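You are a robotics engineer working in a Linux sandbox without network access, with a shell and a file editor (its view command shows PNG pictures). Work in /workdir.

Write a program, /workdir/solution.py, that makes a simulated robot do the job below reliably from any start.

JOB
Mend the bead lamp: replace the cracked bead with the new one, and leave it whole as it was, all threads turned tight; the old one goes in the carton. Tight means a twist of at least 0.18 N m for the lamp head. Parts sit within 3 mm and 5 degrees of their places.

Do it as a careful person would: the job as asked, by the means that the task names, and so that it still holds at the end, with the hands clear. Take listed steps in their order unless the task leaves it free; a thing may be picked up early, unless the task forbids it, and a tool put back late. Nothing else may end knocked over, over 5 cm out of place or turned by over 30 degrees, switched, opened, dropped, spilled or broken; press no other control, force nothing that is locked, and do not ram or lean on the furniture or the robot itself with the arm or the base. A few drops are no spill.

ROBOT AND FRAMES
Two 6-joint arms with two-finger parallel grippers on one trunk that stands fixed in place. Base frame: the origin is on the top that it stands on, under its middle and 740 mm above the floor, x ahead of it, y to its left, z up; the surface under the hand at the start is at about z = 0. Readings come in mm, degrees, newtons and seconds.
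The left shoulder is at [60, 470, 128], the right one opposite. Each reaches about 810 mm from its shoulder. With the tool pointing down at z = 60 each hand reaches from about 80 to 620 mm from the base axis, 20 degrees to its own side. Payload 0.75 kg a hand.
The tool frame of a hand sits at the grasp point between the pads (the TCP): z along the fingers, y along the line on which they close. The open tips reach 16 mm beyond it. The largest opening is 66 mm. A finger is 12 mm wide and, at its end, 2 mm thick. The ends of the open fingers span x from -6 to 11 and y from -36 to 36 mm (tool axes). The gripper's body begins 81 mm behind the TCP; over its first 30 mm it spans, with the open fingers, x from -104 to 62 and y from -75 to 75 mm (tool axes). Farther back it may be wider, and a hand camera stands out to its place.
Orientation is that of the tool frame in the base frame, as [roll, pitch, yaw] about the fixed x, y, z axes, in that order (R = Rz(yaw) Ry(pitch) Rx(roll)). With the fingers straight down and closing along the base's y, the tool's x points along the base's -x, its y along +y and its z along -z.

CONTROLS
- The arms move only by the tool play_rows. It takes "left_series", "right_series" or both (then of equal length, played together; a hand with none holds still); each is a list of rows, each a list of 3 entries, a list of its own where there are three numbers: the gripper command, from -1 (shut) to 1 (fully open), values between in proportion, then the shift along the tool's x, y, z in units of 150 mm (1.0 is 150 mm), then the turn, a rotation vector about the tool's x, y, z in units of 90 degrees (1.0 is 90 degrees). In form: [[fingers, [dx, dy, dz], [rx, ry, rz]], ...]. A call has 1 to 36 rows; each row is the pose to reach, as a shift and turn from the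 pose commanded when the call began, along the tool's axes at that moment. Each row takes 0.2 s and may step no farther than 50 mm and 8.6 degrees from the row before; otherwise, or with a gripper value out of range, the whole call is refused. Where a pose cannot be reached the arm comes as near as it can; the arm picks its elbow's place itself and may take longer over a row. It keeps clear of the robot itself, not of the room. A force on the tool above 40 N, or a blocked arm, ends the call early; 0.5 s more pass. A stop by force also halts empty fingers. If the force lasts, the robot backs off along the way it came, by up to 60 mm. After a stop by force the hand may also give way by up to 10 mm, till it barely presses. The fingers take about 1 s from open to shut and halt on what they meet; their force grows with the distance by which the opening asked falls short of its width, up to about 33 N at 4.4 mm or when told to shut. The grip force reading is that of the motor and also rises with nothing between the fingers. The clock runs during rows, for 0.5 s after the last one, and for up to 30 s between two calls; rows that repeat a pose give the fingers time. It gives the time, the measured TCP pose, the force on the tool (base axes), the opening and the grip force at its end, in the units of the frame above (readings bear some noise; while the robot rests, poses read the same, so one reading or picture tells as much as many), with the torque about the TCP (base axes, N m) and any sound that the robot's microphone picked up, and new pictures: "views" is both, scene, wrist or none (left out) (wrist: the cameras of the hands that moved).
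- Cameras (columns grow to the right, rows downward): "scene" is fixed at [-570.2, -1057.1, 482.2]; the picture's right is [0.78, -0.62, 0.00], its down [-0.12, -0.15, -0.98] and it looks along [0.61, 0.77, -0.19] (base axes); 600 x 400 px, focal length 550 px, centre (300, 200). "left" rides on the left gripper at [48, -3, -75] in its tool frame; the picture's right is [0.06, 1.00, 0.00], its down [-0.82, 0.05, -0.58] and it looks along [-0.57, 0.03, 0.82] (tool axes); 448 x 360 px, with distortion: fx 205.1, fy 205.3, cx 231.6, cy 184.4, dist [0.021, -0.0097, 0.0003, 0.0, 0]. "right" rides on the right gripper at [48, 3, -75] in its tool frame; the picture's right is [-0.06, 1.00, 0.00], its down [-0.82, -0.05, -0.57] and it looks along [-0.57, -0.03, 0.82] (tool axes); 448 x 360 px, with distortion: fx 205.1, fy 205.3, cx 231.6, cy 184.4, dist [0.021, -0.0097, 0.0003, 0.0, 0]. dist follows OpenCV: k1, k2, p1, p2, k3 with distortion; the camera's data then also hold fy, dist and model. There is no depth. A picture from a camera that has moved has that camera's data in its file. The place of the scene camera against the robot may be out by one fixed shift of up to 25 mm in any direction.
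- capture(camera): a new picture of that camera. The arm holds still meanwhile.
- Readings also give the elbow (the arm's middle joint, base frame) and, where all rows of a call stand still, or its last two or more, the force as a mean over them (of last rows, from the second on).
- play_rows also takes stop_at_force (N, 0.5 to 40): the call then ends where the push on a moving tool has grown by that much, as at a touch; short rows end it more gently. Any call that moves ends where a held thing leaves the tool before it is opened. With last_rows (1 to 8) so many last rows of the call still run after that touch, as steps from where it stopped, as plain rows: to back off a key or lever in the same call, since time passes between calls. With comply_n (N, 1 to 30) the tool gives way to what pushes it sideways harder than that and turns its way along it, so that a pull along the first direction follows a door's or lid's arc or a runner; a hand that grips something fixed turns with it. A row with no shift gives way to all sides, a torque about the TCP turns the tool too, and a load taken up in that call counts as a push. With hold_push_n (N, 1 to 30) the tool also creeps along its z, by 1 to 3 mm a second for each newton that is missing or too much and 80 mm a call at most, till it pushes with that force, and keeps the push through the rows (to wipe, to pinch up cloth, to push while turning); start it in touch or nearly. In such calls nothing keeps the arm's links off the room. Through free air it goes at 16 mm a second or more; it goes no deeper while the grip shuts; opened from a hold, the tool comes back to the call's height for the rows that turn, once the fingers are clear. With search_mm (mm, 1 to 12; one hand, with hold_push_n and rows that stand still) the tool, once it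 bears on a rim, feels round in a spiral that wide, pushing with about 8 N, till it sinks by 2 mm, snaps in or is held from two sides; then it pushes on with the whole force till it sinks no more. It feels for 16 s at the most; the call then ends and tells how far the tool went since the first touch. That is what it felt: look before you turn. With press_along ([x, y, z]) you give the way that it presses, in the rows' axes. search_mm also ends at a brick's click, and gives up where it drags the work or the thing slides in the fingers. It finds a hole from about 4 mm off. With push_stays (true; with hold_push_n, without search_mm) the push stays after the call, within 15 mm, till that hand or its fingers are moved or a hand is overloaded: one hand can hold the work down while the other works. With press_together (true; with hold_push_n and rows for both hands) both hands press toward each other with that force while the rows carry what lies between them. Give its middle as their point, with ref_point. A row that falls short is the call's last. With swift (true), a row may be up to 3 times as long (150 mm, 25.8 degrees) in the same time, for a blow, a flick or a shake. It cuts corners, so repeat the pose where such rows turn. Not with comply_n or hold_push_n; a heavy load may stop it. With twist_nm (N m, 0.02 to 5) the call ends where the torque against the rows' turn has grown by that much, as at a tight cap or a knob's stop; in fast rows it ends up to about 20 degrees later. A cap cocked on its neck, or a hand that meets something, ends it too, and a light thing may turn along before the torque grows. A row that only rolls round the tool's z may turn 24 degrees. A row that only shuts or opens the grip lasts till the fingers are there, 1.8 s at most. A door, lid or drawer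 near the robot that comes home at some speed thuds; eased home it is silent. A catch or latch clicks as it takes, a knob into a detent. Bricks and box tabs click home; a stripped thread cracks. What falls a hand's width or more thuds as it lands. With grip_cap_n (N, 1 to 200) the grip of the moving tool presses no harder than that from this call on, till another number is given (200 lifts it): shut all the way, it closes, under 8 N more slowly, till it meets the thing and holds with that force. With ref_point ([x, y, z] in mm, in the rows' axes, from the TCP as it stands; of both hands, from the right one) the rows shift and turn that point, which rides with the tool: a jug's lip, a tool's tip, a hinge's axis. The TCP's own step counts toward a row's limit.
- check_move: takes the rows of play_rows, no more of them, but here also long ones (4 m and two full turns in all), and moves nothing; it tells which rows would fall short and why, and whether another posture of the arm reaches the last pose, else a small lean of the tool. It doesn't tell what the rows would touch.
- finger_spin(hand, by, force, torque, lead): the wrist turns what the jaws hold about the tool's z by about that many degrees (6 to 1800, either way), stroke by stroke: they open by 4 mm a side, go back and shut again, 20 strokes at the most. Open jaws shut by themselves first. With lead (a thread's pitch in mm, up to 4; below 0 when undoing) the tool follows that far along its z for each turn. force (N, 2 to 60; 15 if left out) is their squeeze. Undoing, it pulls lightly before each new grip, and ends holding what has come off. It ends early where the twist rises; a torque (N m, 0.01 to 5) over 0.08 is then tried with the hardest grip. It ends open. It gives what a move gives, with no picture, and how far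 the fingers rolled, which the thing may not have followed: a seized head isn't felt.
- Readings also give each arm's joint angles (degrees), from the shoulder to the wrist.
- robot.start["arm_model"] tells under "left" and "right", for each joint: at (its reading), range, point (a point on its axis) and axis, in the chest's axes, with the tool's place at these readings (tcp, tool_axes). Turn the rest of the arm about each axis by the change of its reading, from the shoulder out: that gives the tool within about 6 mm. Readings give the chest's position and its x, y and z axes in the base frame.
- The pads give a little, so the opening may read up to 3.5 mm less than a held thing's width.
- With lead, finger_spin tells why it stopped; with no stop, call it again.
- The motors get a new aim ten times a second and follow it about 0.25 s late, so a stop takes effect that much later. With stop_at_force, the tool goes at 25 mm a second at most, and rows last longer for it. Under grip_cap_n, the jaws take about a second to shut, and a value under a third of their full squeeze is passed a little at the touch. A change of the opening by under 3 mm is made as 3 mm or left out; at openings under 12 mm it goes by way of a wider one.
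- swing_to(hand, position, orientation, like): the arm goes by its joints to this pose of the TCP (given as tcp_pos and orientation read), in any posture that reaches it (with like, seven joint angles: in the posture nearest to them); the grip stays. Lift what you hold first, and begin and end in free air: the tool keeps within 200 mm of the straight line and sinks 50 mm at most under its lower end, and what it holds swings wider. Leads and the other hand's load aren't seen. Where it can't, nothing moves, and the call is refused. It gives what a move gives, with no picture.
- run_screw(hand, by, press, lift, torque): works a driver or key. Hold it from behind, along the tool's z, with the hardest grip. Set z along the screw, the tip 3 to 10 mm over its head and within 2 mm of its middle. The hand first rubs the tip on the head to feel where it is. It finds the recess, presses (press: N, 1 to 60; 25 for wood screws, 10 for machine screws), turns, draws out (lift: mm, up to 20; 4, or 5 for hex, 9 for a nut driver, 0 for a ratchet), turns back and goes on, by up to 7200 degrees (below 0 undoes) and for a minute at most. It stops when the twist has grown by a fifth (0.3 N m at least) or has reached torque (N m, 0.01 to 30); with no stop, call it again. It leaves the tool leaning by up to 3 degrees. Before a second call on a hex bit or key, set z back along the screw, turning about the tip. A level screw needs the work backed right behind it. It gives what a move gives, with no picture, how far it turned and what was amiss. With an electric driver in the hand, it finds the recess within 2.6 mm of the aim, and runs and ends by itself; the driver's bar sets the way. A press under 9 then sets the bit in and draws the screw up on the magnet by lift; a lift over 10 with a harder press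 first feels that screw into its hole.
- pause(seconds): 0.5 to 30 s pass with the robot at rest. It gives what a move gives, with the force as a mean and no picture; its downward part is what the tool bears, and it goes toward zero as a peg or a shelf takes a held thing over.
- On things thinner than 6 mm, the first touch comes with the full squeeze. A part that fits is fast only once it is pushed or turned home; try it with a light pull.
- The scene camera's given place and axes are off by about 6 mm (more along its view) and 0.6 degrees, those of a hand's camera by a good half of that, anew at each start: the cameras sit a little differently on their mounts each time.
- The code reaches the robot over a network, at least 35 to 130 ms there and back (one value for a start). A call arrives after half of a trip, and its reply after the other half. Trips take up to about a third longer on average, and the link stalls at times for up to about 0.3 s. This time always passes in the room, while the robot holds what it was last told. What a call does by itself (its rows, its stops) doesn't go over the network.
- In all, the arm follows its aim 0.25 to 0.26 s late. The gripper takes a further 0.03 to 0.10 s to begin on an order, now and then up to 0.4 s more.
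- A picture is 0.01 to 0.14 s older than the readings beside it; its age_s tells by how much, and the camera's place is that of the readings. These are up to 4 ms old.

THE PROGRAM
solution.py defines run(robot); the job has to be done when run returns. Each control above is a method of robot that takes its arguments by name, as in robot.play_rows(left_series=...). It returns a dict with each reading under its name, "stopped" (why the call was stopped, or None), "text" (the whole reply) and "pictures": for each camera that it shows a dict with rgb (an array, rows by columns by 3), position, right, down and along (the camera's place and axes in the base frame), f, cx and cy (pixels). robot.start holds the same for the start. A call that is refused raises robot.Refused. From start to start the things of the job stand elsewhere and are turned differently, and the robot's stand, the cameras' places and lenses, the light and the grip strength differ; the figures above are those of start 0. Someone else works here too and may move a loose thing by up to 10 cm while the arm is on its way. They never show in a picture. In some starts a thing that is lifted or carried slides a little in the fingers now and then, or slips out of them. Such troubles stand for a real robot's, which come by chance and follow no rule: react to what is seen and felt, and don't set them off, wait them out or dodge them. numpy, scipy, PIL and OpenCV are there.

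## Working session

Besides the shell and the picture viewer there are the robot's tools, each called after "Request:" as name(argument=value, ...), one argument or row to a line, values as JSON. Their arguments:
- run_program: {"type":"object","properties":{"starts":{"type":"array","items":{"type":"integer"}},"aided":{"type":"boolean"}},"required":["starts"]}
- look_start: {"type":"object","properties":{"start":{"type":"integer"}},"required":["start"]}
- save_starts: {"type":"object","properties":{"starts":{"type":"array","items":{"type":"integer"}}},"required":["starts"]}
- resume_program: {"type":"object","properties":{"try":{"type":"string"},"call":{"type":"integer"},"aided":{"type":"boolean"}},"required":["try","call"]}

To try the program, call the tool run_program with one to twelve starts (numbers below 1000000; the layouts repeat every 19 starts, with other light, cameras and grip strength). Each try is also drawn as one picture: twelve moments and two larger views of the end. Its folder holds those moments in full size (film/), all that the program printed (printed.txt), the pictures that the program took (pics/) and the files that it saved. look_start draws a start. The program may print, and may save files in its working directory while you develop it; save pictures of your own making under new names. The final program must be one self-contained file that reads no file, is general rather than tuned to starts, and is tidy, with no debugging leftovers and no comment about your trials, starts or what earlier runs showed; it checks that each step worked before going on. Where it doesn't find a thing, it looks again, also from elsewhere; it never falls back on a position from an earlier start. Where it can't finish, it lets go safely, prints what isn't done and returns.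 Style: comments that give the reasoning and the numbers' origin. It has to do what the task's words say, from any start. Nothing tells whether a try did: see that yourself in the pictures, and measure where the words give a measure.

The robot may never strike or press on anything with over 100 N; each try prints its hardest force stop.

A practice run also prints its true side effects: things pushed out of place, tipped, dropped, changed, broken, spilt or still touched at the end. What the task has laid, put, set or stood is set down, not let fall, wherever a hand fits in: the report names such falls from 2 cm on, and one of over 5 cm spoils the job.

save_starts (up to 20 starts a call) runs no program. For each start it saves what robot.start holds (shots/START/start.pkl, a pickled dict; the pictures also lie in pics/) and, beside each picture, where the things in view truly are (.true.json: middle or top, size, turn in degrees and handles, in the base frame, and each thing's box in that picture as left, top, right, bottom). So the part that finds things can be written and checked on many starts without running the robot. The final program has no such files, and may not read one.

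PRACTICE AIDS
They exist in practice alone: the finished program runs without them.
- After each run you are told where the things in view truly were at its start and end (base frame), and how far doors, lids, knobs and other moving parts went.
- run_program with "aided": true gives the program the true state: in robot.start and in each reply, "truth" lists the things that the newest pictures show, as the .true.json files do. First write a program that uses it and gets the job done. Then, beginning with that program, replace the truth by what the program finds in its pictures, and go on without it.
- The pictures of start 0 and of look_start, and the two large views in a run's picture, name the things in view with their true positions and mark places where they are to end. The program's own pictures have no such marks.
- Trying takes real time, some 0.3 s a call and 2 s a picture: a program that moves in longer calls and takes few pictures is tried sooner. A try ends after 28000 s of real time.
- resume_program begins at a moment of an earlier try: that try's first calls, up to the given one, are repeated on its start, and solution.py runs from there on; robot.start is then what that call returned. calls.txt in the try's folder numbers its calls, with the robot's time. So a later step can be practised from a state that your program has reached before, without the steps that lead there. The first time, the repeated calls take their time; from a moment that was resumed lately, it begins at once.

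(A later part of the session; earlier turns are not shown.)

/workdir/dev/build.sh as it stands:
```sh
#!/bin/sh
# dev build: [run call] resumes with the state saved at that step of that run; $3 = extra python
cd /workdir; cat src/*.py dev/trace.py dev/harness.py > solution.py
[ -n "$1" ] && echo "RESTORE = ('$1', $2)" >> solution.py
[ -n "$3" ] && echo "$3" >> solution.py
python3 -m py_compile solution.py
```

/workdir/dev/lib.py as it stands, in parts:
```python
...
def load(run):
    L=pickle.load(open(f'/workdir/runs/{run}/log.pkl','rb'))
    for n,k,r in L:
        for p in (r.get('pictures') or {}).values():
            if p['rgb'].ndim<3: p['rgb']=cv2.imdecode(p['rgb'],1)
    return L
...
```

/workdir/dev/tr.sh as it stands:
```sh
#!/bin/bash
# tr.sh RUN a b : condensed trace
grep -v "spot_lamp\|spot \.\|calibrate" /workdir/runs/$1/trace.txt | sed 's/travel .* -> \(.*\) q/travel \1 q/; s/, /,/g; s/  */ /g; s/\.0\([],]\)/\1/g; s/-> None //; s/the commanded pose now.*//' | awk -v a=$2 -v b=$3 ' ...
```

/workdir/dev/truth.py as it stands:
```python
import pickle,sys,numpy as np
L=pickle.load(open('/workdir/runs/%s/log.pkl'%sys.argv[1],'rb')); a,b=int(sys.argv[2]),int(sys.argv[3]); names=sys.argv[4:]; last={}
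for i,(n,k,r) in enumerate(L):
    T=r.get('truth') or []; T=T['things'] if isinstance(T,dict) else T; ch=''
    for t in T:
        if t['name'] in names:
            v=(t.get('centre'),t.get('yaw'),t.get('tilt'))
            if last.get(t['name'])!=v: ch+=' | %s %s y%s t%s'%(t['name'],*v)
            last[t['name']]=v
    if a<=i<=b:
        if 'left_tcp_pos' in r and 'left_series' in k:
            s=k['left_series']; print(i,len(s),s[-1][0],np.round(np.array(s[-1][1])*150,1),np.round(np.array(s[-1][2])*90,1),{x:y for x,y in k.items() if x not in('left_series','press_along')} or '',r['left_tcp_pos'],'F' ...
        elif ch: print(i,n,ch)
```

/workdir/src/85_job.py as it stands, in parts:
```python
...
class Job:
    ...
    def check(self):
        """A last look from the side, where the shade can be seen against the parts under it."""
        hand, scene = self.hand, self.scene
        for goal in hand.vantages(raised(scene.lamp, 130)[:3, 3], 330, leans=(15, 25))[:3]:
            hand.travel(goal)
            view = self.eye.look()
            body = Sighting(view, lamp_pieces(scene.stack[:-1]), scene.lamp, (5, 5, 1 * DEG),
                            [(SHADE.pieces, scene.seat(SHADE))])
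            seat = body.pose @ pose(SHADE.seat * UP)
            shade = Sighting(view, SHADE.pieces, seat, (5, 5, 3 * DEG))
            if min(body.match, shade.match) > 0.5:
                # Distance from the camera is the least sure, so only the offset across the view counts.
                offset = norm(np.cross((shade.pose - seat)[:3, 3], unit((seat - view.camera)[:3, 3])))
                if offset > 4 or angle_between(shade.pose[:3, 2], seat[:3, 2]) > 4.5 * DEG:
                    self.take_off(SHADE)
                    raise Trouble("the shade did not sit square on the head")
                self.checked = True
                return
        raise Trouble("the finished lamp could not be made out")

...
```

```bash
cd /workdir; sed 's/travel .* -> \(.*\) q/travel \1 q/; s/, /,/g' runs/012_start2/trace.txt | cut -c1-200; python3 dev/truth.py 012_start2 377 412 | cut -c1-150
```

```text
[373 0] == step ['new bead','disc','spindle','lamp head'] held None
[373 0] >> tighten
[373 0] >> straddle lamp head .
[374 600]    travel [175.8,34.1,245.5] q [75.0,20.0,61.0,-0.0,100.0,160.0] at [174.52,32.7,241.52]
[375 600]    spot_lamp . -> S(0.94 n313 [175.6,35.0,3.8] ax[0.0,0.004,1.0]) [183.0,35.0,85.0] t0
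[376 601]    settle [175.6,35.6,245.5] 2.5 -> None at [176.25,37.11,245.76]
[377 604]    slide [175.6,35.6,192.3] 14.0 -> True at [174.94,34.12,194.96] F [1.3,-6.1,1.4]
[378 604]    seated . lamp head -> S(0.88 n184 [175.4,35.7,190.4] ax[-0.0,-0.009,1.0]) [183.0,35.0,191.0] t0
[379 605]    settle [175.4,35.7,192.4] 1.3 -> None at [175.36,35.97,189.4]
[380 607]    shut_on lamp head [175.4,35.7,190.4] -> True w 38.8
[381 618]    turn_head 5.59 0.17 twist_nm=0.1 -> False turned 318.95 M 0.04 at [174.42,36.13,185.49] F [-0.3,0.5,15.2] [183.0,35.0,85.0] t0 -85.0 [183.0,35.0,189.0] t0
[384 623]    seated . lamp head -> S(0.87 n233 [175.4,36.1,189.3] ax[-0.003,-0.011,1.0]) [183.0,35.0,189.0] t0
[385 624]    settle [175.4,36.1,191.3] 1.3 -> None at [176.08,36.16,192.01]
[386 626]    shut_on lamp head [175.4,36.1,189.3] -> True w 39.4
[387 633]    turn_head 5.59 0.17 twist_nm=0.1 -> False turned 638.28 M 0.06 at [174.47,35.78,190.02] F [-3.0,7.3,8.9] [183.0,35.0,85.0] t0 -85.0 [183.0,35.0,188.0] t0
[390 638]    seated . lamp head -> S(0.87 n203 [175.4,35.9,187.9] ax[0.0,-0.012,1.0]) [183.0,35.0,188.0] t0
[391 640]    settle [175.4,35.9,189.9] 1.3 -> None at [175.97,34.99,189.78]
[392 641]    shut_on lamp head [175.4,35.9,187.9] -> True w 39.4
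[393 652]    turn_head 5.59 0.17 twist_nm=0.1 -> False turned 957.51 M 0.01 at [175.32,35.33,186.41] F [0.2,6.3,9.5] [183.0,35.0,85.0] t0 -85.0 [183.0,35.0,187.0] t0
[396 657]    seated . lamp head -> S(0.86 n213 [175.4,35.7,186.6] ax[-0.004,-0.01,1.0]) [183.0,35.0,187.0] t0
[397 658]    settle [175.4,35.7,188.6] 1.3 -> None at [174.93,34.88,191.13]
[398 660]    shut_on lamp head [175.4,35.7,186.6] -> True w 38.8
[399 664]      STOP: stopped in row 13 (left hand): the torque grew by the amount asked; the commanded pose is now the measured one
[399 664]    turn_head 5.59 0.17 twist_nm=0.1 -> True turned 1077.63 M -0.13 at [175.9,34.56,190.14] F [0.6,-1.9,5.2] [183.0,35.0,85.0] t0 -85.0 [183.0,35.0,186.0] t0
[402 667]    seated . lamp head -> S(0.89 n185 [175.3,35.6,186.1] ax[-0.001,-0.011,1.0]) [183.0,35.0,186.0] t0
[403 668]    settle [175.3,35.6,188.1] 1.3 -> None at [176.09,34.91,187.58]
[404 669]    shut_on lamp head [175.3,35.6,186.1] -> True w 38.8
[405 675]      STOP: stopped in row 11 (left hand): the torque grew by the amount asked; the commanded pose is now the measured one
[405 675]    turn_head 1.26 0.03 twist_nm=0.28 -> True turned 1095.81 M -0.04 at [175.7,34.9,187.46] F [0.9,-3.2,4.6] [183.0,34.0,85.0] t0 -85.0 [183.0,34.0,186.0] t0
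[407 678]    slide [175.6,34.9,245.5] -> True at [175.88,34.97,243.59] F [-0.5,6.8,-3.0]
[407 678] == step ['new bead','disc','spindle','lamp head'] held None
[407 678] >> crown
[408 684]    travel [175.6,35.6,245.5] q [75.0,19.0,60.0,-0.0,100.0,-0.0] at [176.18,35.04,245.44]
[409 684]    spot_lamp . -> S(0.84 n300 [175.8,34.9,0.6] ax[0.002,-0.002,1.0]) [183.0,34.0,85.0] t0
[409 684] >> fetch shade
[409 684] >> find shade
[410 686]    travel [36.9,217.0,192.7] q [96.0,-20.0,117.0,-0.0,83.0,1.0] at [36.08,218.19,196.58]
[411 686]    spot . shade [39.1,202.4,35.9] -> S(0.99 n186 [39.2,201.8,33.9] ax[-0.001,0.001,1.0]) [45.0,202.0,36.0] t0
[411 686] >> pick_up shade False
[412 689]    travel [39.0,199.8,99.7] q [95.0,-10.0,127.0,0.0,64.0,-0.0] at [38.05,199.34,97.93]
[413 689]    track . shade -> True [38.51,201.74,36.17] [-0.0,0.0,1.0] [45.0,202.0,36.0] t0
[414 690]    slide [38.4,199.7,69.2] 14.0 -> True at [39.7,199.78,69.4] F [0.5,-0.3,1.7]
[415 690]    track . shade -> True [38.45,201.76,36.72] [-0.0,0.0,1.0] [45.0,202.0,36.0] t0
[415 690]    settle [38.3,199.8,69.7] 1.8 -> None at [39.7,199.78,69.4]
[416 692]    shut_on shade [38.5,201.8,36.7] -> True w 21.1
[417 693]    slide [39.6,199.1,107.9] -> True at [41.14,199.94,108.45] F [-1.6,-0.9,-4.9]
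[418 693]    measure_hold -> . [2.13,-0.02,31.34] ax [0.01,0.0,-1.0] at [41.5,201.91,77.1] [47.0,203.0,77.0] t0
[418 693] >> find_lamp
[419 696]    travel [3.5,217.0,334.1] q [103.0,-16.0,86.0,0.0,110.0,-32.0] at [2.93,217.92,334.18]
[420 696]    spot_lamp . -> S(0.88 n171 [178.2,34.8,0.7] ax[-0.006,0.003,1.0]) [183.0,34.0,85.0] t0
[423 704]    travel [176.7,32.2,296.3] q [75.0,26.0,41.0,0.0,115.0,-0.0] at [180.2,31.19,291.26]
[424 704]    measure_hold -> . [2.17,-0.08,31.32] ax [0.01,0.0,-1.0] at [179.35,33.95,260.0] [186.0,35.0,259.0] t1
[425 706]    slide [176.7,32.2,256.4] 14.0 -> True at [175.37,29.54,252.67] F [2.3,-8.5,1.7]
[426 706]    settle [176.7,32.2,254.4] 0.8 -> None at [176.52,32.42,253.88]
[428 710]    press 231.87 -> True at [176.9,32.91,247.94] F [1.1,-8.9,5.3]
[429 714]      STOP: stopped in row 5 (left hand): it sank and bears again,or is held from two sides; the commanded pose is now the measured one
[429 714]    feel_for_hole 4 -> None at [177.13,31.43,240.14] F [-0.1,0.2,0.4]
[431 717]    slide [176.9,31.4,273.8] -> True at [177.33,30.98,271.99] F [-1.8,6.4,-2.8]
[432 717]    spot_lamp . -> S(0.97 n176 [177.1,33.7,0.5] ax[-0.001,-0.001,1.0]) [183.0,34.0,85.0] t0
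[432 717]    seated . shade 0.0 -> S(0.97 n176 [176.8,33.4,208.5] ax[-0.001,-0.002,1.0]) [183.0,34.0,208.0] t0
[432 717] == step ['new bead','disc','spindle','lamp head','shade'] held None
[432 717] >> check
[433 719]    travel [145.9,130.4,357.3] q [76.0,-7.0,74.0,-1.0,98.0,1.0] at [145.7,131.87,359.17]
[434 719]    check S(0.61 n36 [174.9,31.5,0.2] ax[0.001,-0.0,1.0]) [183.0,34.0,85.0] t0 [183.0,34.0,208.0] t0
[434 719]    check S(0.92 n159 [177.9,33.1,206.3] ax[0.002,0.007,1.0]) [183.0,34.0,85.0] t0 [183.0,34.0,208.0] t0
[434 719] == step ['new bead','disc','spindle','lamp head','shade'] held None
[435 724]    travel [232.1,550.3,350.0] q [-25.0,-27.0,92.0,1.0,115.0,-1.0] at [230.39,548.62,349.49]
377 4 1.0 [ 3.2  4.2 53.5] [-0.2  0.5  0.6] {'stop_at_force': 14.0} [180.0, 27.8, 195.4] F [1.3, -6.1, 1.4] M 0.03 w 66.0 
379 1 1.0 [-2.2 -1.7  2.5] [ 0.6 -0.4 -0.5]  [180.4, 29.6, 189.8] F [1.6, -7.1, 1.9] M -0.02 w 66.0 
380 1 -1.0 [0. 0. 0.] [0. 0. 0.]  [180.5, 29.7, 189.9] F [2.9, -6.8, 3.2] M 0.01 w 38.8 
381 32 -1.0 [0. 0. 0.] [  0.   0. 320.] {'hold_push_n': 10.0, 'twist_nm': 0.1} [179.4, 29.7, 186.3] F [-0.3, 0.5, 15.2] M 0.04 w 38.8 
382 1 0.696969696969697 [0. 0. 0.] [0. 0. 0.]  [179.8, 29.9, 186.3] F [0.5, -0.3, -0.3] M -0.02 w 55.8 
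383 15 0.696969696969697 [0. 0. 0.] [  -0.    -0.  -318.9]  [180.7, 30.1, 174.4] F [-0.4, 1.9, -0.5] M -0.01 w 55.8 
385 2 0.696969696969697 [  2.4  -2.2 -21.5] [-1.  -1.1 -1.7]  [181.1, 29.9, 192.4] F [-1.7, 6.0, -2.1] M 0.02 w 55.8 
386 1 -1.0 [0. 0. 0.] [0. 0. 0.]  [180.7, 29.9, 192.7] F [-3.6, 7.8, -0.3] M 0.03 w 39.4 
387 32 -1.0 [0. 0. 0.] [  0.   0. 320.] {'hold_push_n': 10.0, 'twist_nm': 0.1} [179.5, 29.4, 190.5] F [-3.0, 7.3, 8.9] M 0.06 w 39.1 
388 1 0.696969696969697 [0. 0. 0.] [0. 0. 0.]  [179.5, 29.3, 190.4] F [0.3, -3.0, 0.9] M 0.01 w 56.1 
389 15 0.696969696969697 [0. 0. 0.] [  -0.   -0. -319.]  [181.9, 28.2, 182.8] F [-0.4, 2.8, -0.3] M -0.03 w 56.1 
391 1 0.696969696969697 [ -0.5   3.5 -26.1] [ 0.8  1.8 -0.2]  [181.0, 28.6, 190.2] F [1.8, 0.5, -2.6] M 0.0 w 56.1 
392 1 -1.0 [0. 0. 0.] [0. 0. 0.]  [180.4, 28.6, 191.1] F [2.7, -6.1, 0.1] M 0.0 w 39.4 
393 32 -1.0 [0. 0. 0.] [  0.   0. 320.] {'hold_push_n': 10.0, 'twist_nm': 0.1} [180.3, 29.0, 187.2] F [0.2, 6.3, 9.5] M 0.01 w 39.4 
394 1 0.696969696969697 [0. 0. 0.] [0. 0. 0.]  [180.7, 29.2, 187.2] F [-0.5, -1.0, 0.4] M 0.01 w 56.4 
395 15 0.696969696969697 [0. 0. 0.] [  -0.    -0.  -319.4]  [180.2, 28.1, 177.4] F [-1.1, 1.1, 0.8] M -0.03 w 56.4 
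397 2 0.696969696969697 [  1.3  -0.8 -16. ] [-0.5 -1.6 -1.1]  [179.9, 28.5, 191.6] F [-1.8, 6.2, -2.8] M -0.04 w 56.4 
398 1 -1.0 [0. 0. 0.] [0. 0. 0.]  [180.5, 28.5, 191.6] F [-2.4, 7.5, -0.5] M -0.04 w 38.8 
399 32 -1.0 [0. 0. 0.] [  0.   0. 320.] {'hold_push_n': 10.0, 'twist_nm': 0.1} [180.9, 28.2, 190.7] F [0.6, -1.9, 5.2] M -0.13 w 38.8 
400 1 0.696969696969697 [0. 0. 0.] [0. 0. 0.]  [180.8, 28.3, 190.5] F [-1.0, -2.6, 2.0] M 0.01 w 55.8 
401 6 0.696969696969697 [0. 0. 0.] [  -0.    -0.  -119.4]  [179.9, 28.5, 190.5] F [0.5, -0.1, 0.2] M 0.0 w 55.8 
403 1 0.696969696969697 [ 0.3 -1.2  6.9] [-0.2 -1.8 -0.2]  [181.1, 28.6, 188.0] F [-1.9, 5.8, -2.9] M 0.0 w 55.8 
404 1 -1.0 [0. 0. 0.] [0. 0. 0.]  [180.6, 28.6, 188.0] F [-2.5, 5.0, -0.2] M 0.02 w 38.8 
405 36 -1.0 [0. 0. 0.] [ 0.  0. 72.] {'hold_push_n': 10.0, 'twist_nm': 0.28} [180.7, 28.6, 187.9] F [0.9, -3.2, 4.6] M -0.04 w 38.8 
406 1 1.0 [0. 0. 0.] [0. 0. 0.]  [180.6, 28.5, 187.7] F [1.0, -3.4, 2.0] M -0.02 w 66.0 
407 4 1.0 [  2.5  -2.7 -53.3] [-0.4 -0.5 -0.2]  [180.8, 28.8, 244.0] F [-0.5, 6.8, -3.0] M 0.01 w 66.0 
408 27 1.0 [-1.  -0.3 -2.1] [ -0.2  -0.2 143.2]  [181.1, 28.9, 245.8] F [0.4, 0.8, 0.7] M 0.01 w 66.0 
410 10 1.0 [217.3 -87.6  38.8] [ 1.2 -1.6 19.3]  [38.5, 210.2, 198.1] F [-0.2, -3.5, 1.2] M -0.03 w 66.0 
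412 6 1.0 [-12.9   3.7 106.4] [0.1 2.5 0.7]  [40.3, 191.1, 98.9] F [-0.2, -1.3, 2.3] M 0.04 w 66.0 
```

```bash
cd /workdir && sed -i 's/hand.vantages(raised(scene.lamp, 130)\[:3, 3\], 330, leans=(15, 25))\[:3\]/hand.vantages(raised(scene.lamp, 130)[:3, 3], 330, aims=[(0, 0.3)], leans=(10, 20))[:3]/' src/85_job.py && dev/build.sh && python3 - <<'E'
import json,glob,numpy as np
for s in range(19):
    T={}
    for f in glob.glob(f'/workdir/shots/{s}/**/*.true.json',recursive=True):
        d=json.load(open(f)); d=d['things'] if isinstance(d,dict) else d
        for t in d: T[t['name']]=t
    def p(n):
        if n not in T: return '-'
        c=np.array(T[n]['centre']); o=c[:2]-[60,470]; return '%4d,%4d r%3d'%(c[0],c[1],np.hypot(*o))
    print(s,'lamp',p('lamp foot'),'| bead',p('bead'),T.get('bead',{}).get('tilt'),'| carton',p('carton'),'| leaf',p('leaflet'),'| board',p('small board'))
E
```

```text
0 lamp  182, 175 r319 | bead  217, 417 r165 0 | carton - | leaf  472, 408 r416 | board  238, 436 r181
1 lamp   96, 235 r237 | bead  290, 482 r230 0 | carton - | leaf  495, 423 r437 | board  266, 433 r209
2 lamp  185,  27 r460 | bead  277, 238 r317 83 | carton  191,-163 r646 | leaf  405, 306 r381 | board  208, 321 r210
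3 lamp  214, 212 r300 | bead  241, 455 r181 0 | carton - | leaf  467, 445 r407 | board  241, 418 r188
4 lamp  104, 234 r240 | bead  221, 455 r161 0 | carton - | leaf  506, 405 r450 | board  270, 451 r210
5 lamp  135, 229 r252 | bead  287, 478 r227 0 | carton - | leaf  483, 431 r424 | board  255, 450 r196
6 lamp  218, 124 r380 | bead  222, 487 r162 69 | carton - | leaf  467, 344 r426 | board  250, 310 r248
7 lamp  122, 198 r278 | bead  231, 453 r171 0 | carton - | leaf  463, 436 r404 | board  250, 475 r190
8 lamp  163,  69 r414 | bead  246, 508 r189 180 | carton - | leaf  421, 351 r380 | board  250, 375 r212
9 lamp  202, 253 r259 | bead  220, 417 r168 0 | carton - | leaf  477, 419 r420 | board  240, 474 r180
10 lamp  111, 202 r272 | bead  300, 407 r248 0 | carton - | leaf  470, 349 r427 | board  255, 383 r213
11 lamp  199, 174 r327 | bead  223, 447 r164 0 | carton - | leaf  499, 405 r443 | board  270, 417 r216
12 lamp  179, 181 r312 | bead  302, 445 r243 0 | carton - | leaf  494, 429 r435 | board  260, 425 r205
13 lamp  192, 175 r323 | bead  200, 457 r140 0 | carton - | leaf  499, 422 r441 | board  239, 434 r182
14 lamp  195, 249 r258 | bead  270, 463 r210 0 | carton - | leaf  508, 421 r450 | board  275, 494 r216
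15 lamp  232, 147 r365 | bead  254, 477 r194 0 | carton - | leaf  474, 419 r417 | board  238, 519 r184
16 lamp  174, 169 r321 | bead  218, 354 r196 0 | carton - | leaf  462, 353 r418 | board  248, 378 r209
17 lamp  124, 165 r311 | bead  226, 504 r169 0 | carton - | leaf  507, 414 r450 | board  258, 507 r201
18 lamp   97, 192 r280 | bead  235, 373 r200 0 | carton - | leaf  442, 383 r391 | board  226, 397 r181
```

Request:
run_program(
  starts=[20,27,25,32],
  aided=true,
)

```text
start 20: the program ran to its end; ended at 370 s after 213 calls; force stops 0; side effects: none; picture: runs/013_start20/film.png
truly, at the start (base frame, mm): lamp foot middle [96.0, 235.0, 85.0], turned -116.0 degrees; yellow drum middle [96.0, 235.0, 45.0], turned -116.0 degrees; bead middle [290.0, 482.0, 31.0], turned -128.0 degrees; pink disc middle [96.0, 235.0, 115.0], turned -116.0 degrees; blue spindle middle [96.0, 235.0, 141.0], turned -116.0 degrees; dome shade middle [96.0, 235.0, 208.0], turned -116.0 degrees; cracked bead middle [96.0, 235.0, 83.0], turned -116.0 degrees; leaflet middle [495.0, 423.0, 133.0], turned -81.0 degrees; scarf middle [307.0, -371.0, 25.0], its own corners [[291.0, -389.0, 6.0], [272.0, -489.0, 36.0], [252.0, -434.0, 53.0], [410.0, -254.0, 1.0]], 25% lying open; small board middle [266.0, 433.0, 4.0], turned -94.0 degrees
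truly, at the end (base frame, mm): lamp foot middle [96.0, 234.0, 85.0], turned -115.0 degrees; yellow drum middle [96.0, 234.0, 45.0], turned -115.0 degrees; pink disc middle [280.0, 185.0, 9.0], turned -87.0 degrees; blue spindle middle [238.0, 304.0, 17.0], turned -77.0 degrees; dome shade middle [252.0, 489.0, 48.0], turned -10.0 degrees; lamp head middle [181.0, 106.0, 29.0], turned -64.0 degrees; cracked bead middle [96.0, 234.0, 83.0], turned -115.0 degrees; scrap tray top [239.0, -57.0, 4.0], turned -74.0 degrees; scarf middle [307.0, -371.0, 25.0], its own corners [[291.0, -389.0, 6.0], [272.0, -489.0, 36.0], [252.0, -434.0, 53.0], [410.0, -254.0, 1.0]], 25% lying open; leaflet middle [495.0, 423.0, 133.0], turned -81.0 degrees
Trouble: the shade slipped out of the fingers
Trouble: the fingers could not be brought round the cracked bead
Trouble: the fingers could not be brought round the cracked bead
Trouble: the fingers could not be brought round the cracked bead
Trouble: the fingers could not be brought round the cracked bead
Not done: the new bead is not on the lamp; the disc is not on the lamp; the spindle is not on the lamp; the lamp head is not on the lamp; the shade is not on the lamp; the cracked bead is not in the carton
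real 529 s, cpu 8 s, clock 370, calls 213, pictures 56

start 27: the program ran to its end; ended at 403 s after 221 calls; force stops 0; side effects: none; picture: runs/013_start27/film.png
truly, at the start (base frame, mm): lamp foot middle [163.0, 69.0, 85.0], turned -109.0 degrees; yellow drum middle [163.0, 69.0, 45.0], turned -109.0 degrees; bead middle [246.0, 508.0, 23.0], turned -150.0 degrees; pink disc middle [163.0, 69.0, 115.0], turned -109.0 degrees; blue spindle middle [163.0, 69.0, 141.0], turned -109.0 degrees; dome shade middle [163.0, 69.0, 208.0], turned -109.0 degrees; cracked bead middle [163.0, 69.0, 83.0], turned -109.0 degrees; scrap tray top [253.0, -133.0, 4.0], turned -57.0 degrees; leaflet middle [421.0, 351.0, 133.0], turned -91.0 degrees; scarf middle [307.0, -471.0, 25.0], its own corners [[291.0, -489.0, 6.0], [272.0, -589.0, 36.0], [252.0, -534.0, 53.0], [410.0, -354.0, 1.0]], 25% lying open; small board middle [250.0, 375.0, 4.0], turned -90.0 degrees
truly, at the end (base frame, mm): lamp foot middle [163.0, 69.0, 85.0], turned -109.0 degrees; yellow drum middle [163.0, 69.0, 45.0], turned -109.0 degrees; bead middle [246.0, 508.0, 23.0], turned -150.0 degrees; pink disc middle [342.0, 655.0, 9.0], turned -2.0 degrees; blue spindle middle [157.0, 239.0, 17.0], turned -97.0 degrees; dome shade middle [163.0, 714.0, 36.0], turned 35.0 degrees; lamp head middle [37.0, 162.0, 29.0], turned -85.0 degrees; cracked bead middle [163.0, 69.0, 83.0], turned -109.0 degrees; scrap tray top [253.0, -133.0, 4.0], turned -57.0 degrees; scarf middle [307.0, -471.0, 25.0], its own corners [[291.0, -489.0, 6.0], [272.0, -589.0, 36.0], [252.0, -534.0, 53.0], [410.0, -354.0, 1.0]], 25% lying open; leaflet middle [421.0, 351.0, 133.0], turned -91.0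 degrees; small board middle [250.0, 375.0, 4.0], turned -90.0 degrees
Trouble: the fingers could not be brought round the cracked bead
Trouble: the fingers could not be brought round the cracked bead
Trouble: the fingers could not be brought round the cracked bead
Trouble: the fingers could not be brought round the cracked bead
Not done: the new bead is not on the lamp; the disc is not on the lamp; the spindle is not on the lamp; the lamp head is not on the lamp; the shade is not on the lamp; the cracked bead is not in the carton
real 556 s, cpu 8 s, clock 403, calls 221, pictures 54

start 25: the program ran to its end; ended at 592 s after 360 calls; force stops 0; side effects: none; picture: runs/013_start25/film.png
truly, at the start (base frame, mm): lamp foot middle [218.0, 124.0, 85.0], turned -9.0 degrees; yellow drum middle [218.0, 124.0, 45.0], turned -9.0 degrees; bead middle [226.0, 482.0, 26.0], turned -148.0 degrees; pink disc middle [218.0, 124.0, 115.0], turned -9.0 degrees; blue spindle middle [218.0, 124.0, 141.0], turned -9.0 degrees; dome shade middle [218.0, 124.0, 208.0], turned -9.0 degrees; cracked bead middle [218.0, 124.0, 83.0], turned -9.0 degrees; scrap tray top [249.0, -131.0, 4.0], turned -80.0 degrees; scarf middle [307.0, -471.0, 25.0], its own corners [[291.0, -489.0, 6.0], [272.0, -589.0, 36.0], [252.0, -534.0, 53.0], [410.0, -354.0, 1.0]], 25% lying open; leaflet middle [467.0, 344.0, 133.0], turned -100.0 degrees; small board middle [250.0, 310.0, 4.0], turned -85.0 degrees
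truly, at the end (base frame, mm): lamp foot middle [219.0, 124.0, 85.0], turned -9.0 degrees; yellow drum middle [219.0, 124.0, 45.0], turned -9.0 degrees; bead middle [219.0, 124.0, 83.0], turned 69.0 degrees; pink disc middle [220.0, 125.0, 115.0], turned -5.0 degrees; blue spindle middle [220.0, 124.0, 141.0], turned -10.0 degrees; dome shade middle [220.0, 125.0, 208.0], turned 1.0 degrees; cracked bead middle [250.0, -133.0, 27.0], turned -16.0 degrees; scrap tray top [249.0, -131.0, 4.0], turned -80.0 degrees; scarf middle [307.0, -471.0, 25.0], its own corners [[291.0, -489.0, 6.0], [272.0, -589.0, 36.0], [252.0, -534.0, 53.0], [410.0, -354.0, 1.0]], 25% lying open; leaflet middle [467.0, 344.0, 133.0], turned -100.0 degrees; small board middle [250.0, 310.0, 4.0], turned -85.0 degrees
The lamp is mended.
real 1099 s, cpu 14 s, clock 592, calls 360, pictures 96

start 32: the program ran to its end; ended at 567 s after 346 calls; force stops 0; side effects: none; picture: runs/013_start32/film.png
truly, at the start (base frame, mm): lamp foot middle [192.0, 175.0, 85.0], turned -122.0 degrees; yellow drum middle [192.0, 175.0, 45.0], turned -122.0 degrees; bead middle [200.0, 457.0, 31.0], turned -51.0 degrees; pink disc middle [192.0, 175.0, 115.0], turned -122.0 degrees; dome shade middle [192.0, 175.0, 208.0], turned -122.0 degrees; cracked bead middle [192.0, 175.0, 83.0], turned -122.0 degrees; scrap tray top [259.0, -27.0, 4.0], turned -103.0 degrees; scarf middle [307.0, -371.0, 25.0], its own corners [[291.0, -389.0, 6.0], [272.0, -489.0, 36.0], [252.0, -434.0, 53.0], [410.0, -254.0, 1.0]], 25% lying open; leaflet middle [499.0, 422.0, 133.0], turned -84.0 degrees; small board middle [239.0, 434.0, 4.0], turned -97.0 degrees
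truly, at the end (base frame, mm): lamp foot middle [193.0, 175.0, 85.0], turned -123.0 degrees; yellow drum middle [193.0, 175.0, 45.0], turned -123.0 degrees; bead middle [193.0, 176.0, 83.0], turned -112.0 degrees; pink disc middle [193.0, 176.0, 115.0], turned -128.0 degrees; blue spindle middle [193.0, 175.0, 141.0], turned -133.0 degrees; dome shade middle [193.0, 176.0, 208.0], turned -123.0 degrees; cracked bead middle [258.0, -32.0, 27.0], turned -125.0 degrees; scrap tray top [259.0, -28.0, 4.0], turned -103.0 degrees; scarf middle [307.0, -371.0, 25.0], its own corners [[291.0, -389.0, 6.0], [272.0, -489.0, 36.0], [252.0, -434.0, 53.0], [410.0, -254.0, 1.0]], 25% lying open; small board middle [239.0, 434.0, 4.0], turned -97.0 degrees; leaflet middle [499.0, 422.0, 133.0], turned -84.0 degrees
The lamp is mended.
real 1065 s, cpu 12 s, clock 567, calls 346, pictures 88
```

```bash
cd /workdir && grep -n "straddle cracked" runs/013_start27/trace.txt runs/013_start20/trace.txt | head -8 | cut -c1-100; sed 's/travel .* -> \(.*\) q/travel \1 q/; s/, /,/g' runs/013_start27/trace.txt | grep -A22 -m1 "straddle cracked" | cut -c1-200; sed 's/travel .* -> \(.*\) q/travel \1 q/; s/, /,/g' runs/013_start20/trace.txt | grep -A12 -m1 "straddle cracked" | cut -c1-200; sed 's/travel .* -> \(.*\) q/travel \1 q/; s/, /,/g' runs/013_start25/trace.txt | grep -A12 -m1 "straddle cracked" | cut -c1-200
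```

```text
runs/013_start27/trace.txt:162:[130 228] >> straddle cracked bead .
runs/013_start27/trace.txt:193:[156 279] >> straddle cracked bead .
runs/013_start27/trace.txt:224:[178 319] >> straddle cracked bead .
runs/013_start27/trace.txt:255:[200 360] >> straddle cracked bead .
runs/013_start20/trace.txt:174:[125 209] >> straddle cracked bead .
runs/013_start20/trace.txt:205:[148 251] >> straddle cracked bead .
runs/013_start20/trace.txt:236:[170 290] >> straddle cracked bead .
runs/013_start20/trace.txt:267:[192 328] >> straddle cracked bead .
[130 228] >> straddle cracked bead .
[134 239]    travel [169.2,69.1,200.5] q [75.0,12.0,81.0,0.0,88.0,-0.0] at [170.11,69.19,194.21]
[135 239]    spot_lamp . -> S(0.75 n248 [169.5,72.3,-1.5] ax[-0.005,-0.005,1.0]) [163.0,69.0,85.0] t0
[136 240]    settle [169.3,69.5,200.5] 2.5 -> None at [169.12,67.76,198.91]
[137 246]      STOP: stopped in row 6 (left hand): the force on the tool changed by as much as was asked; the commanded pose now lies on the row's line,as far along as the tool got
[138 247]    slide [169.3,69.5,90.5] 14.0 -> False at [167.37,71.16,96.3] F [-0.5,3.7,-1.2]
[139 248]    slide [167.4,71.2,200.5] -> True at [168.64,69.65,197.67] F [0.0,-0.7,-2.6]
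[140 249]    travel [169.3,69.5,200.5] q [75.0,11.0,81.0,0.0,88.0,-0.0] at [169.84,69.71,199.74]
[141 249]    spot_lamp . -> S(0.76 n246 [170.0,72.0,-1.3] ax[-0.007,-0.005,1.0]) [163.0,69.0,85.0] t0
[141 249]    settle [169.4,69.3,200.5] 2.5 -> None at [169.84,69.71,199.74]
[142 255]      STOP: stopped in row 6 (left hand): the force on the tool changed by as much as was asked; the commanded pose now lies on the row's line,as far along as the tool got
[143 256]    slide [169.4,69.3,90.7] 14.0 -> False at [168.48,71.18,96.68] F [-1.6,3.6,0.0]
[144 258]    slide [168.5,71.2,200.5] -> True at [168.42,69.18,196.01] F [0.3,-0.2,-1.9]
[145 259]    travel [169.4,69.3,200.5] q [75.0,11.0,81.0,0.0,88.0,0.0] at [168.72,68.81,201.53]
[146 259]    spot_lamp . -> S(0.76 n245 [169.9,72.2,-1.7] ax[-0.005,-0.005,1.0]) [163.0,69.0,85.0] t0
[146 259]    settle [169.6,69.5,200.5] 2.5 -> None at [168.72,68.81,201.53]
[147 265]      STOP: stopped in row 6 (left hand): the force on the tool changed by as much as was asked; the commanded pose now lies on the row's line,as far along as the tool got
[148 266]    slide [169.6,69.5,90.3] 14.0 -> False at [169.57,72.55,96.6] F [-0.1,3.8,-0.8]
[149 268]    slide [169.6,72.5,200.5] -> True at [170.12,72.04,193.62] F [0.3,-0.3,-2.4]
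[150 269]    travel [169.6,69.5,200.5] q [75.0,11.0,81.0,0.0,88.0,-0.0] at [169.19,69.65,199.93]
[151 269]    spot_lamp . -> S(0.76 n246 [170.3,72.3,-1.6] ax[-0.006,-0.005,1.0]) [163.0,69.0,85.0] t0
[151 269]    settle [169.8,69.5,200.5] 2.5 -> None at [169.19,69.65,199.93]
[152 275]      STOP: stopped in row 6 (left hand): the force on the tool changed by as much as was asked; the commanded pose now lies on the row's line,as far along as the tool got
[125 209] >> straddle cracked bead .
[127 213]    travel [95.5,228.2,200.5] q [82.0,-22.0,117.0,-0.0,85.0,0.0] at [95.88,227.51,202.55]
[128 213]    spot_lamp . -> S(0.77 n234 [96.9,230.6,-2.3] ax[-0.008,0.001,1.0]) [96.0,235.0,85.0] t0
[128 213]    settle [95.8,228.7,200.5] 2.5 -> None at [95.88,227.51,202.55]
[129 219]      STOP: stopped in row 6 (left hand): the force on the tool changed by as much as was asked; the commanded pose now lies on the row's line,as far along as the tool got
[130 220]    slide [95.8,228.7,89.7] 14.0 -> False at [94.18,228.69,96.88] F [0.0,1.0,-0.1]
[131 222]    slide [94.2,228.7,200.5] -> True at [95.77,229.47,198.98] F [0.8,-0.9,-2.6]
[132 223]    travel [95.8,228.7,200.5] q [82.0,-21.0,117.0,0.0,85.0,0.0] at [95.59,228.04,201.3]
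[133 223]    spot_lamp . -> S(0.75 n239 [96.7,230.8,-2.0] ax[-0.007,-0.002,1.0]) [96.0,235.0,85.0] t0
[133 223]    settle [95.8,228.4,200.5] 2.5 -> None at [95.59,228.04,201.3]
[134 228]      STOP: stopped in row 6 (left hand): the force on the tool changed by as much as was asked; the commanded pose now lies on the row's line,as far along as the tool got
[135 229]    slide [95.8,228.4,90.0] 14.0 -> False at [94.16,230.88,95.77] F [-0.9,4.1,-0.5]
[136 231]    slide [94.2,230.9,200.5] -> True at [94.7,230.22,199.37] F [-0.8,-1.7,-2.8]
[129 215] >> straddle cracked bead .
[131 220]    travel [210.8,111.7,200.5] q [67.0,7.0,87.0,-0.0,87.0,0.0] at [213.37,110.04,197.46]
[132 220]    spot_lamp . -> S(0.89 n245 [210.6,114.9,1.7] ax[0.0,-0.006,1.0]) [218.0,124.0,85.0] t0
[133 221]    settle [211.4,112.0,200.5] 2.5 -> None at [209.63,112.4,198.93]
[134 226]    slide [211.4,112.0,93.7] 14.0 -> True at [211.78,111.16,96.58] F [-1.2,0.8,10.7]
[135 226]    seated . cracked bead -> S(0.85 n121 [210.1,113.3,83.3] ax[0.001,0.003,1.0]) [218.0,124.0,83.0] t0
[138 228]    settle [210.9,111.5,92.3] 1.3 -> None at [212.05,110.64,96.55]
[139 230]    shut_on cracked bead [210.1,113.3,83.3] -> True w 52.9
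[139 230] >> lift_off
[140 236]    slide [212.0,110.6,220.1] 14.0 -> True at [211.03,109.48,202.82] F [-0.3,1.6,-3.8]
[141 236]    measure_hold -> . [3.2,0.02,12.9] ax [0.03,0.01,-1.0] at [209.65,112.77,190.01] [218.0,123.0,189.0] t1
[141 236] == step [] held cracked bead
[141 236] >> discard
```

```bash
cd /workdir && dev/tr.sh 013_start20 18 60 200; python3 dev/truth.py 013_start20 20 50 "dome shade" "bead" "small board"
```

```text
[19 35] travel [125.8,219.6,294.1] q [75,-18,96,-0,102,-126] at [127.27,219.84,294.37]
[20 35] match . . . . -> . [404,400] 9.0 0.89 1.0
[20 35] match . . . . -> . [240,-60] 15.0 0.8 1.0
[20 35] == step ['cracked bead','disc','spindle','lamp head','shade'] held None
[20 35] >> take_off shade
[20 35] >> straddle shade .
[21 41] travel [96.3,227.1,273.8] q [82,-21,102,0,98,-0] at [95.91,226.69,275.47]
[22 41] settle [96.4,226.8,273.8] 2.5 at [95.91,226.69,275.47]
[23 43] slide [96.4,226.8,240.9] 14.0 -> True at [95.92,226.66,241.6] F [0.2,-5.5,3.2]
[24 43] seated . shade -> S(0.92 n185 [95.9,228.4,208.4] ax[-0.003,0.002,1]) [96,235,208] t0
[24 43] settle [96.2,226.4,241.4] 1.3 at [95.92,226.66,241.6]
[25 45] shut_on shade [95.9,228.4,208.4] -> True w 20.7
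[25 45] >> lift_off
[26 47] slide [96.6,227.1,298] 14.0 -> True at [96.76,226.82,295.01] F [1,3.8,-4.6]
[27 47] measure_hold -> . [1.71,0.27,32.86] ax [-0,-0,-1] at [96.59,228.9,262.18] [96,235,262] t1
[27 47] == step ['cracked bead','disc','spindle','lamp head'] held shade
[27 47] >> park
[27 47] >> set_down [180,700,0] .
[30 54] STOP: stopped in row 19 (left hand): the held thing left the tool; the commanded pose is now the measured one
[30 54] SOUND ['heard: thud']
[31 56] !! travel the shade slipped out of the fingers
[31 56] !! set_down the shade slipped out of the fingers
[31 56] !! park the shade slipped out of the fingers
[31 56] >> recover
[32 57] >> find shade
[33 59] travel [252.6,549,191.7] q [-22,-28,124,-0,84,0] at [252.65,550.16,190.85]
[35 61] travel [228.6,536.9,290.2] q [-21,-32,108,-0,105,1] at [228.01,536.22,289.92]
[36 61] == step ['cracked bead','disc','spindle','lamp head'] held None
[37 66] travel [89.7,258.3,265.7] q [82,-27,109,-0,98,-0] at [90.76,260.1,265.39]
[39 71] travel [72.8,208.8,265.8] q [87,-18,101,0,97,126] at [72.75,208.45,265.42]
[41 76] travel [5.2,225,247.9] q [103,-21,107,-1,93,21] at [6.27,225.18,249.66]
[43 79] travel [83.6,298.9,243.4] q [83,-53,130,-0,78,1] at [83.43,299.99,244.22]
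[45 81] travel [180.3,264.2,248.5] q [60,-22,109,-0,94,-22] at [179.14,263.35,245.09]
[47 86] travel [124.4,221.5,265.7] q [75,-19,102,0,97,-126] at [125.56,221,265.58]
[48 86] == step ['cracked bead','disc','spindle','lamp head'] held None
[48 86] >> take_off lamp head
[48 86] >> unscrew
[48 86] >> straddle lamp head .
[49 89] travel [95.3,231.1,245.5] q [82,-23,109,-0,93,-160] at [94.68,230.78,247.27]
[50 89] settle [95.1,231.2,245.5] 2.5 at [94.68,230.78,247.27]
[51 92] slide [95.1,231.2,188.2] 14.0 -> True at [94.78,231.62,186.46] F [-0.1,0.1,2.7]
[52 92] seated . lamp head -> S(0.88 n194 [94.6,231.5,185.7] ax[0.007,-0.007,1]) [96,235,186] t0
[52 92] settle [94.6,231.5,187.7] 1.3 at [94.78,231.62,186.46]
[53 94] shut_on lamp head [94.6,231.5,185.7] -> True w 39.2
[54 98] turn_head -5.59 0.28 -> False turned -319.11 M -0.06 at [95.14,231.57,187.23] F [-1.7,4,13.7] [96,235,85] t0 -116.0 [96,235,188] t0
[57 103] seated . lamp head -> S(0.89 n203 [94.6,231.5,187] ax[0.005,-0.009,1]) [96,235,188] t0
[58 104] settle [94.6,231.5,189] 1.3 at [93.48,231.92,191.62]
[59 105] shut_on lamp head [94.6,231.5,187] -> True w 38.9
[60 110] turn_head -5.59 0.28 -> False turned -638.29 M -0.03 at [94.94,232.54,193.56] F [0,7.6,12] [96,235,85] t0 -116.0 [96,235,189] t0
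21 23 1.0 [-33.8   1.7  17.3] [  -1.4   -0.8 -120. ]  [99.7, 231.0, 275.5] F [0.9, -4.4, 3.2] M -0.04 w 65.9 
23 3 1.0 [ 0.3  1.  34.7] [ 0.   0.4 -0.3] {'stop_at_force': 14.0} [99.8, 230.9, 241.6] F [0.2, -5.5, 3.2] M -0.02 w 65.9 
25 1 -1.0 [0. 0. 0.] [0. 0. 0.]  [100.4, 231.3, 241.4] F [-0.7, -2.7, -0.4] M 0.01 w 20.7  | dome shade [97.0, 235.0, 208.0] y-116.0 t0
26 4 -1.0 [ -5.9   1.2 -53.4] [ 0.1  1.4 -0.2] {'stop_at_force': 14.0} [100.5, 231.2, 295.1] F [1.0, 3.8, -4.6] M 0.02 w 20.7  | dome shade [96.0, 235.0, 261.0] y-116.0 t1
27 capture  | dome shade [96.0, 235.0, 262.0] y-116.0 t1
28 1 -1.0 [ 0.1  0.1 -5. ] [ 0. -0. -0.]  [100.1, 231.8, 299.9] F [-1.0, 3.6, -5.6] M 0.01 w 20.7  | dome shade [96.0, 235.0, 266.0] y-116.0 t1
29 2 -1.0 [22.5 -0.7 -2.5] [-0.  -0.9 -0.1]  [98.8, 245.9, 301.9] F [0.5, -4.4, 1.1] M -0.02 w 20.7  | dome shade [95.0, 249.0, 268.0] y-116.0 t0
30 26 -1.0 [408.2 102.7  -1.6] [  -2.7    2.6 -139. ]  [265.3, 560.3, 299.3] F [-0.4, 0.4, 0.1] M 0.04 w 0.0  | bead [288.0, 482.0, 31.0] y-130.0 t0 | dome shade [252.0, 489.0, 48.0] y-10.0 t9
31 3 -1.0 [0. 0. 0.] [0. 0. 0.]  [265.4, 560.3, 299.3] F [0.0, -1.2, -1.1] M 0.03 w 0.0 
32 1 1.0 [0. 0. 0.] [0. 0. 0.]  [265.4, 560.3, 299.4] F [0.8, -0.6, -1.1] M -0.02 w 65.9 
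33 6 1.0 [ 20.7  -4.4 107.1] [-0.9 -0.7 -2.8]  [247.8, 553.1, 190.4] F [3.6, 1.8, 1.3] M 0.02 w 65.9 
35 6 1.0 [  26.7   -2.4 -103.4] [ 0.4 -0.4 -0.5]  [223.1, 538.9, 289.2] F [0.7, 0.0, -3.1] M 0.03 w 65.9 
37 20 1.0 [ 213.5 -215.9   22.6] [  1.3  -0.7 104.9]  [94.6, 264.3, 265.0] F [0.4, -0.1, 1.8] M -0.02 w 65.9 
39 23 1.0 [-52.1 -21.8  -6. ] [   1.    -0.5 -120.6]  [77.1, 212.4, 265.7] F [-0.1, 3.4, -3.1] M 0.01 w 65.9 
41 23 1.0 [40.5 55.3 13.4] [  1.5  -1.1 120.5]  [11.6, 227.8, 249.8] F [-0.1, -4.2, 1.6] M 0.05 w 65.9 
43 7 1.0 [67.6 82.   9.5] [ -1.7 -24.   -0.3]  [87.4, 303.2, 242.5] F [-0.7, -3.0, 3.2] M 0.02 w 65.9 
45 7 1.0 [-43.6  91.9  21.4] [ 2.  27.  -0.1]  [182.1, 267.1, 245.2] F [-2.1, 2.7, -3.4] M -0.02 w 65.9 
47 23 1.0 [-37.5 -58.9 -22.3] [ -1.4  -0.2 120. ]  [129.5, 224.1, 265.7] F [-0.6, 3.6, -3.7] M -0.02 w 65.9 
49 9 1.0 [-34.3   0.1  16.7] [-0.9  1.3 40.2]  [99.0, 233.4, 247.3] F [1.4, -4.6, 3.8] M 0.01 w 65.9 
```

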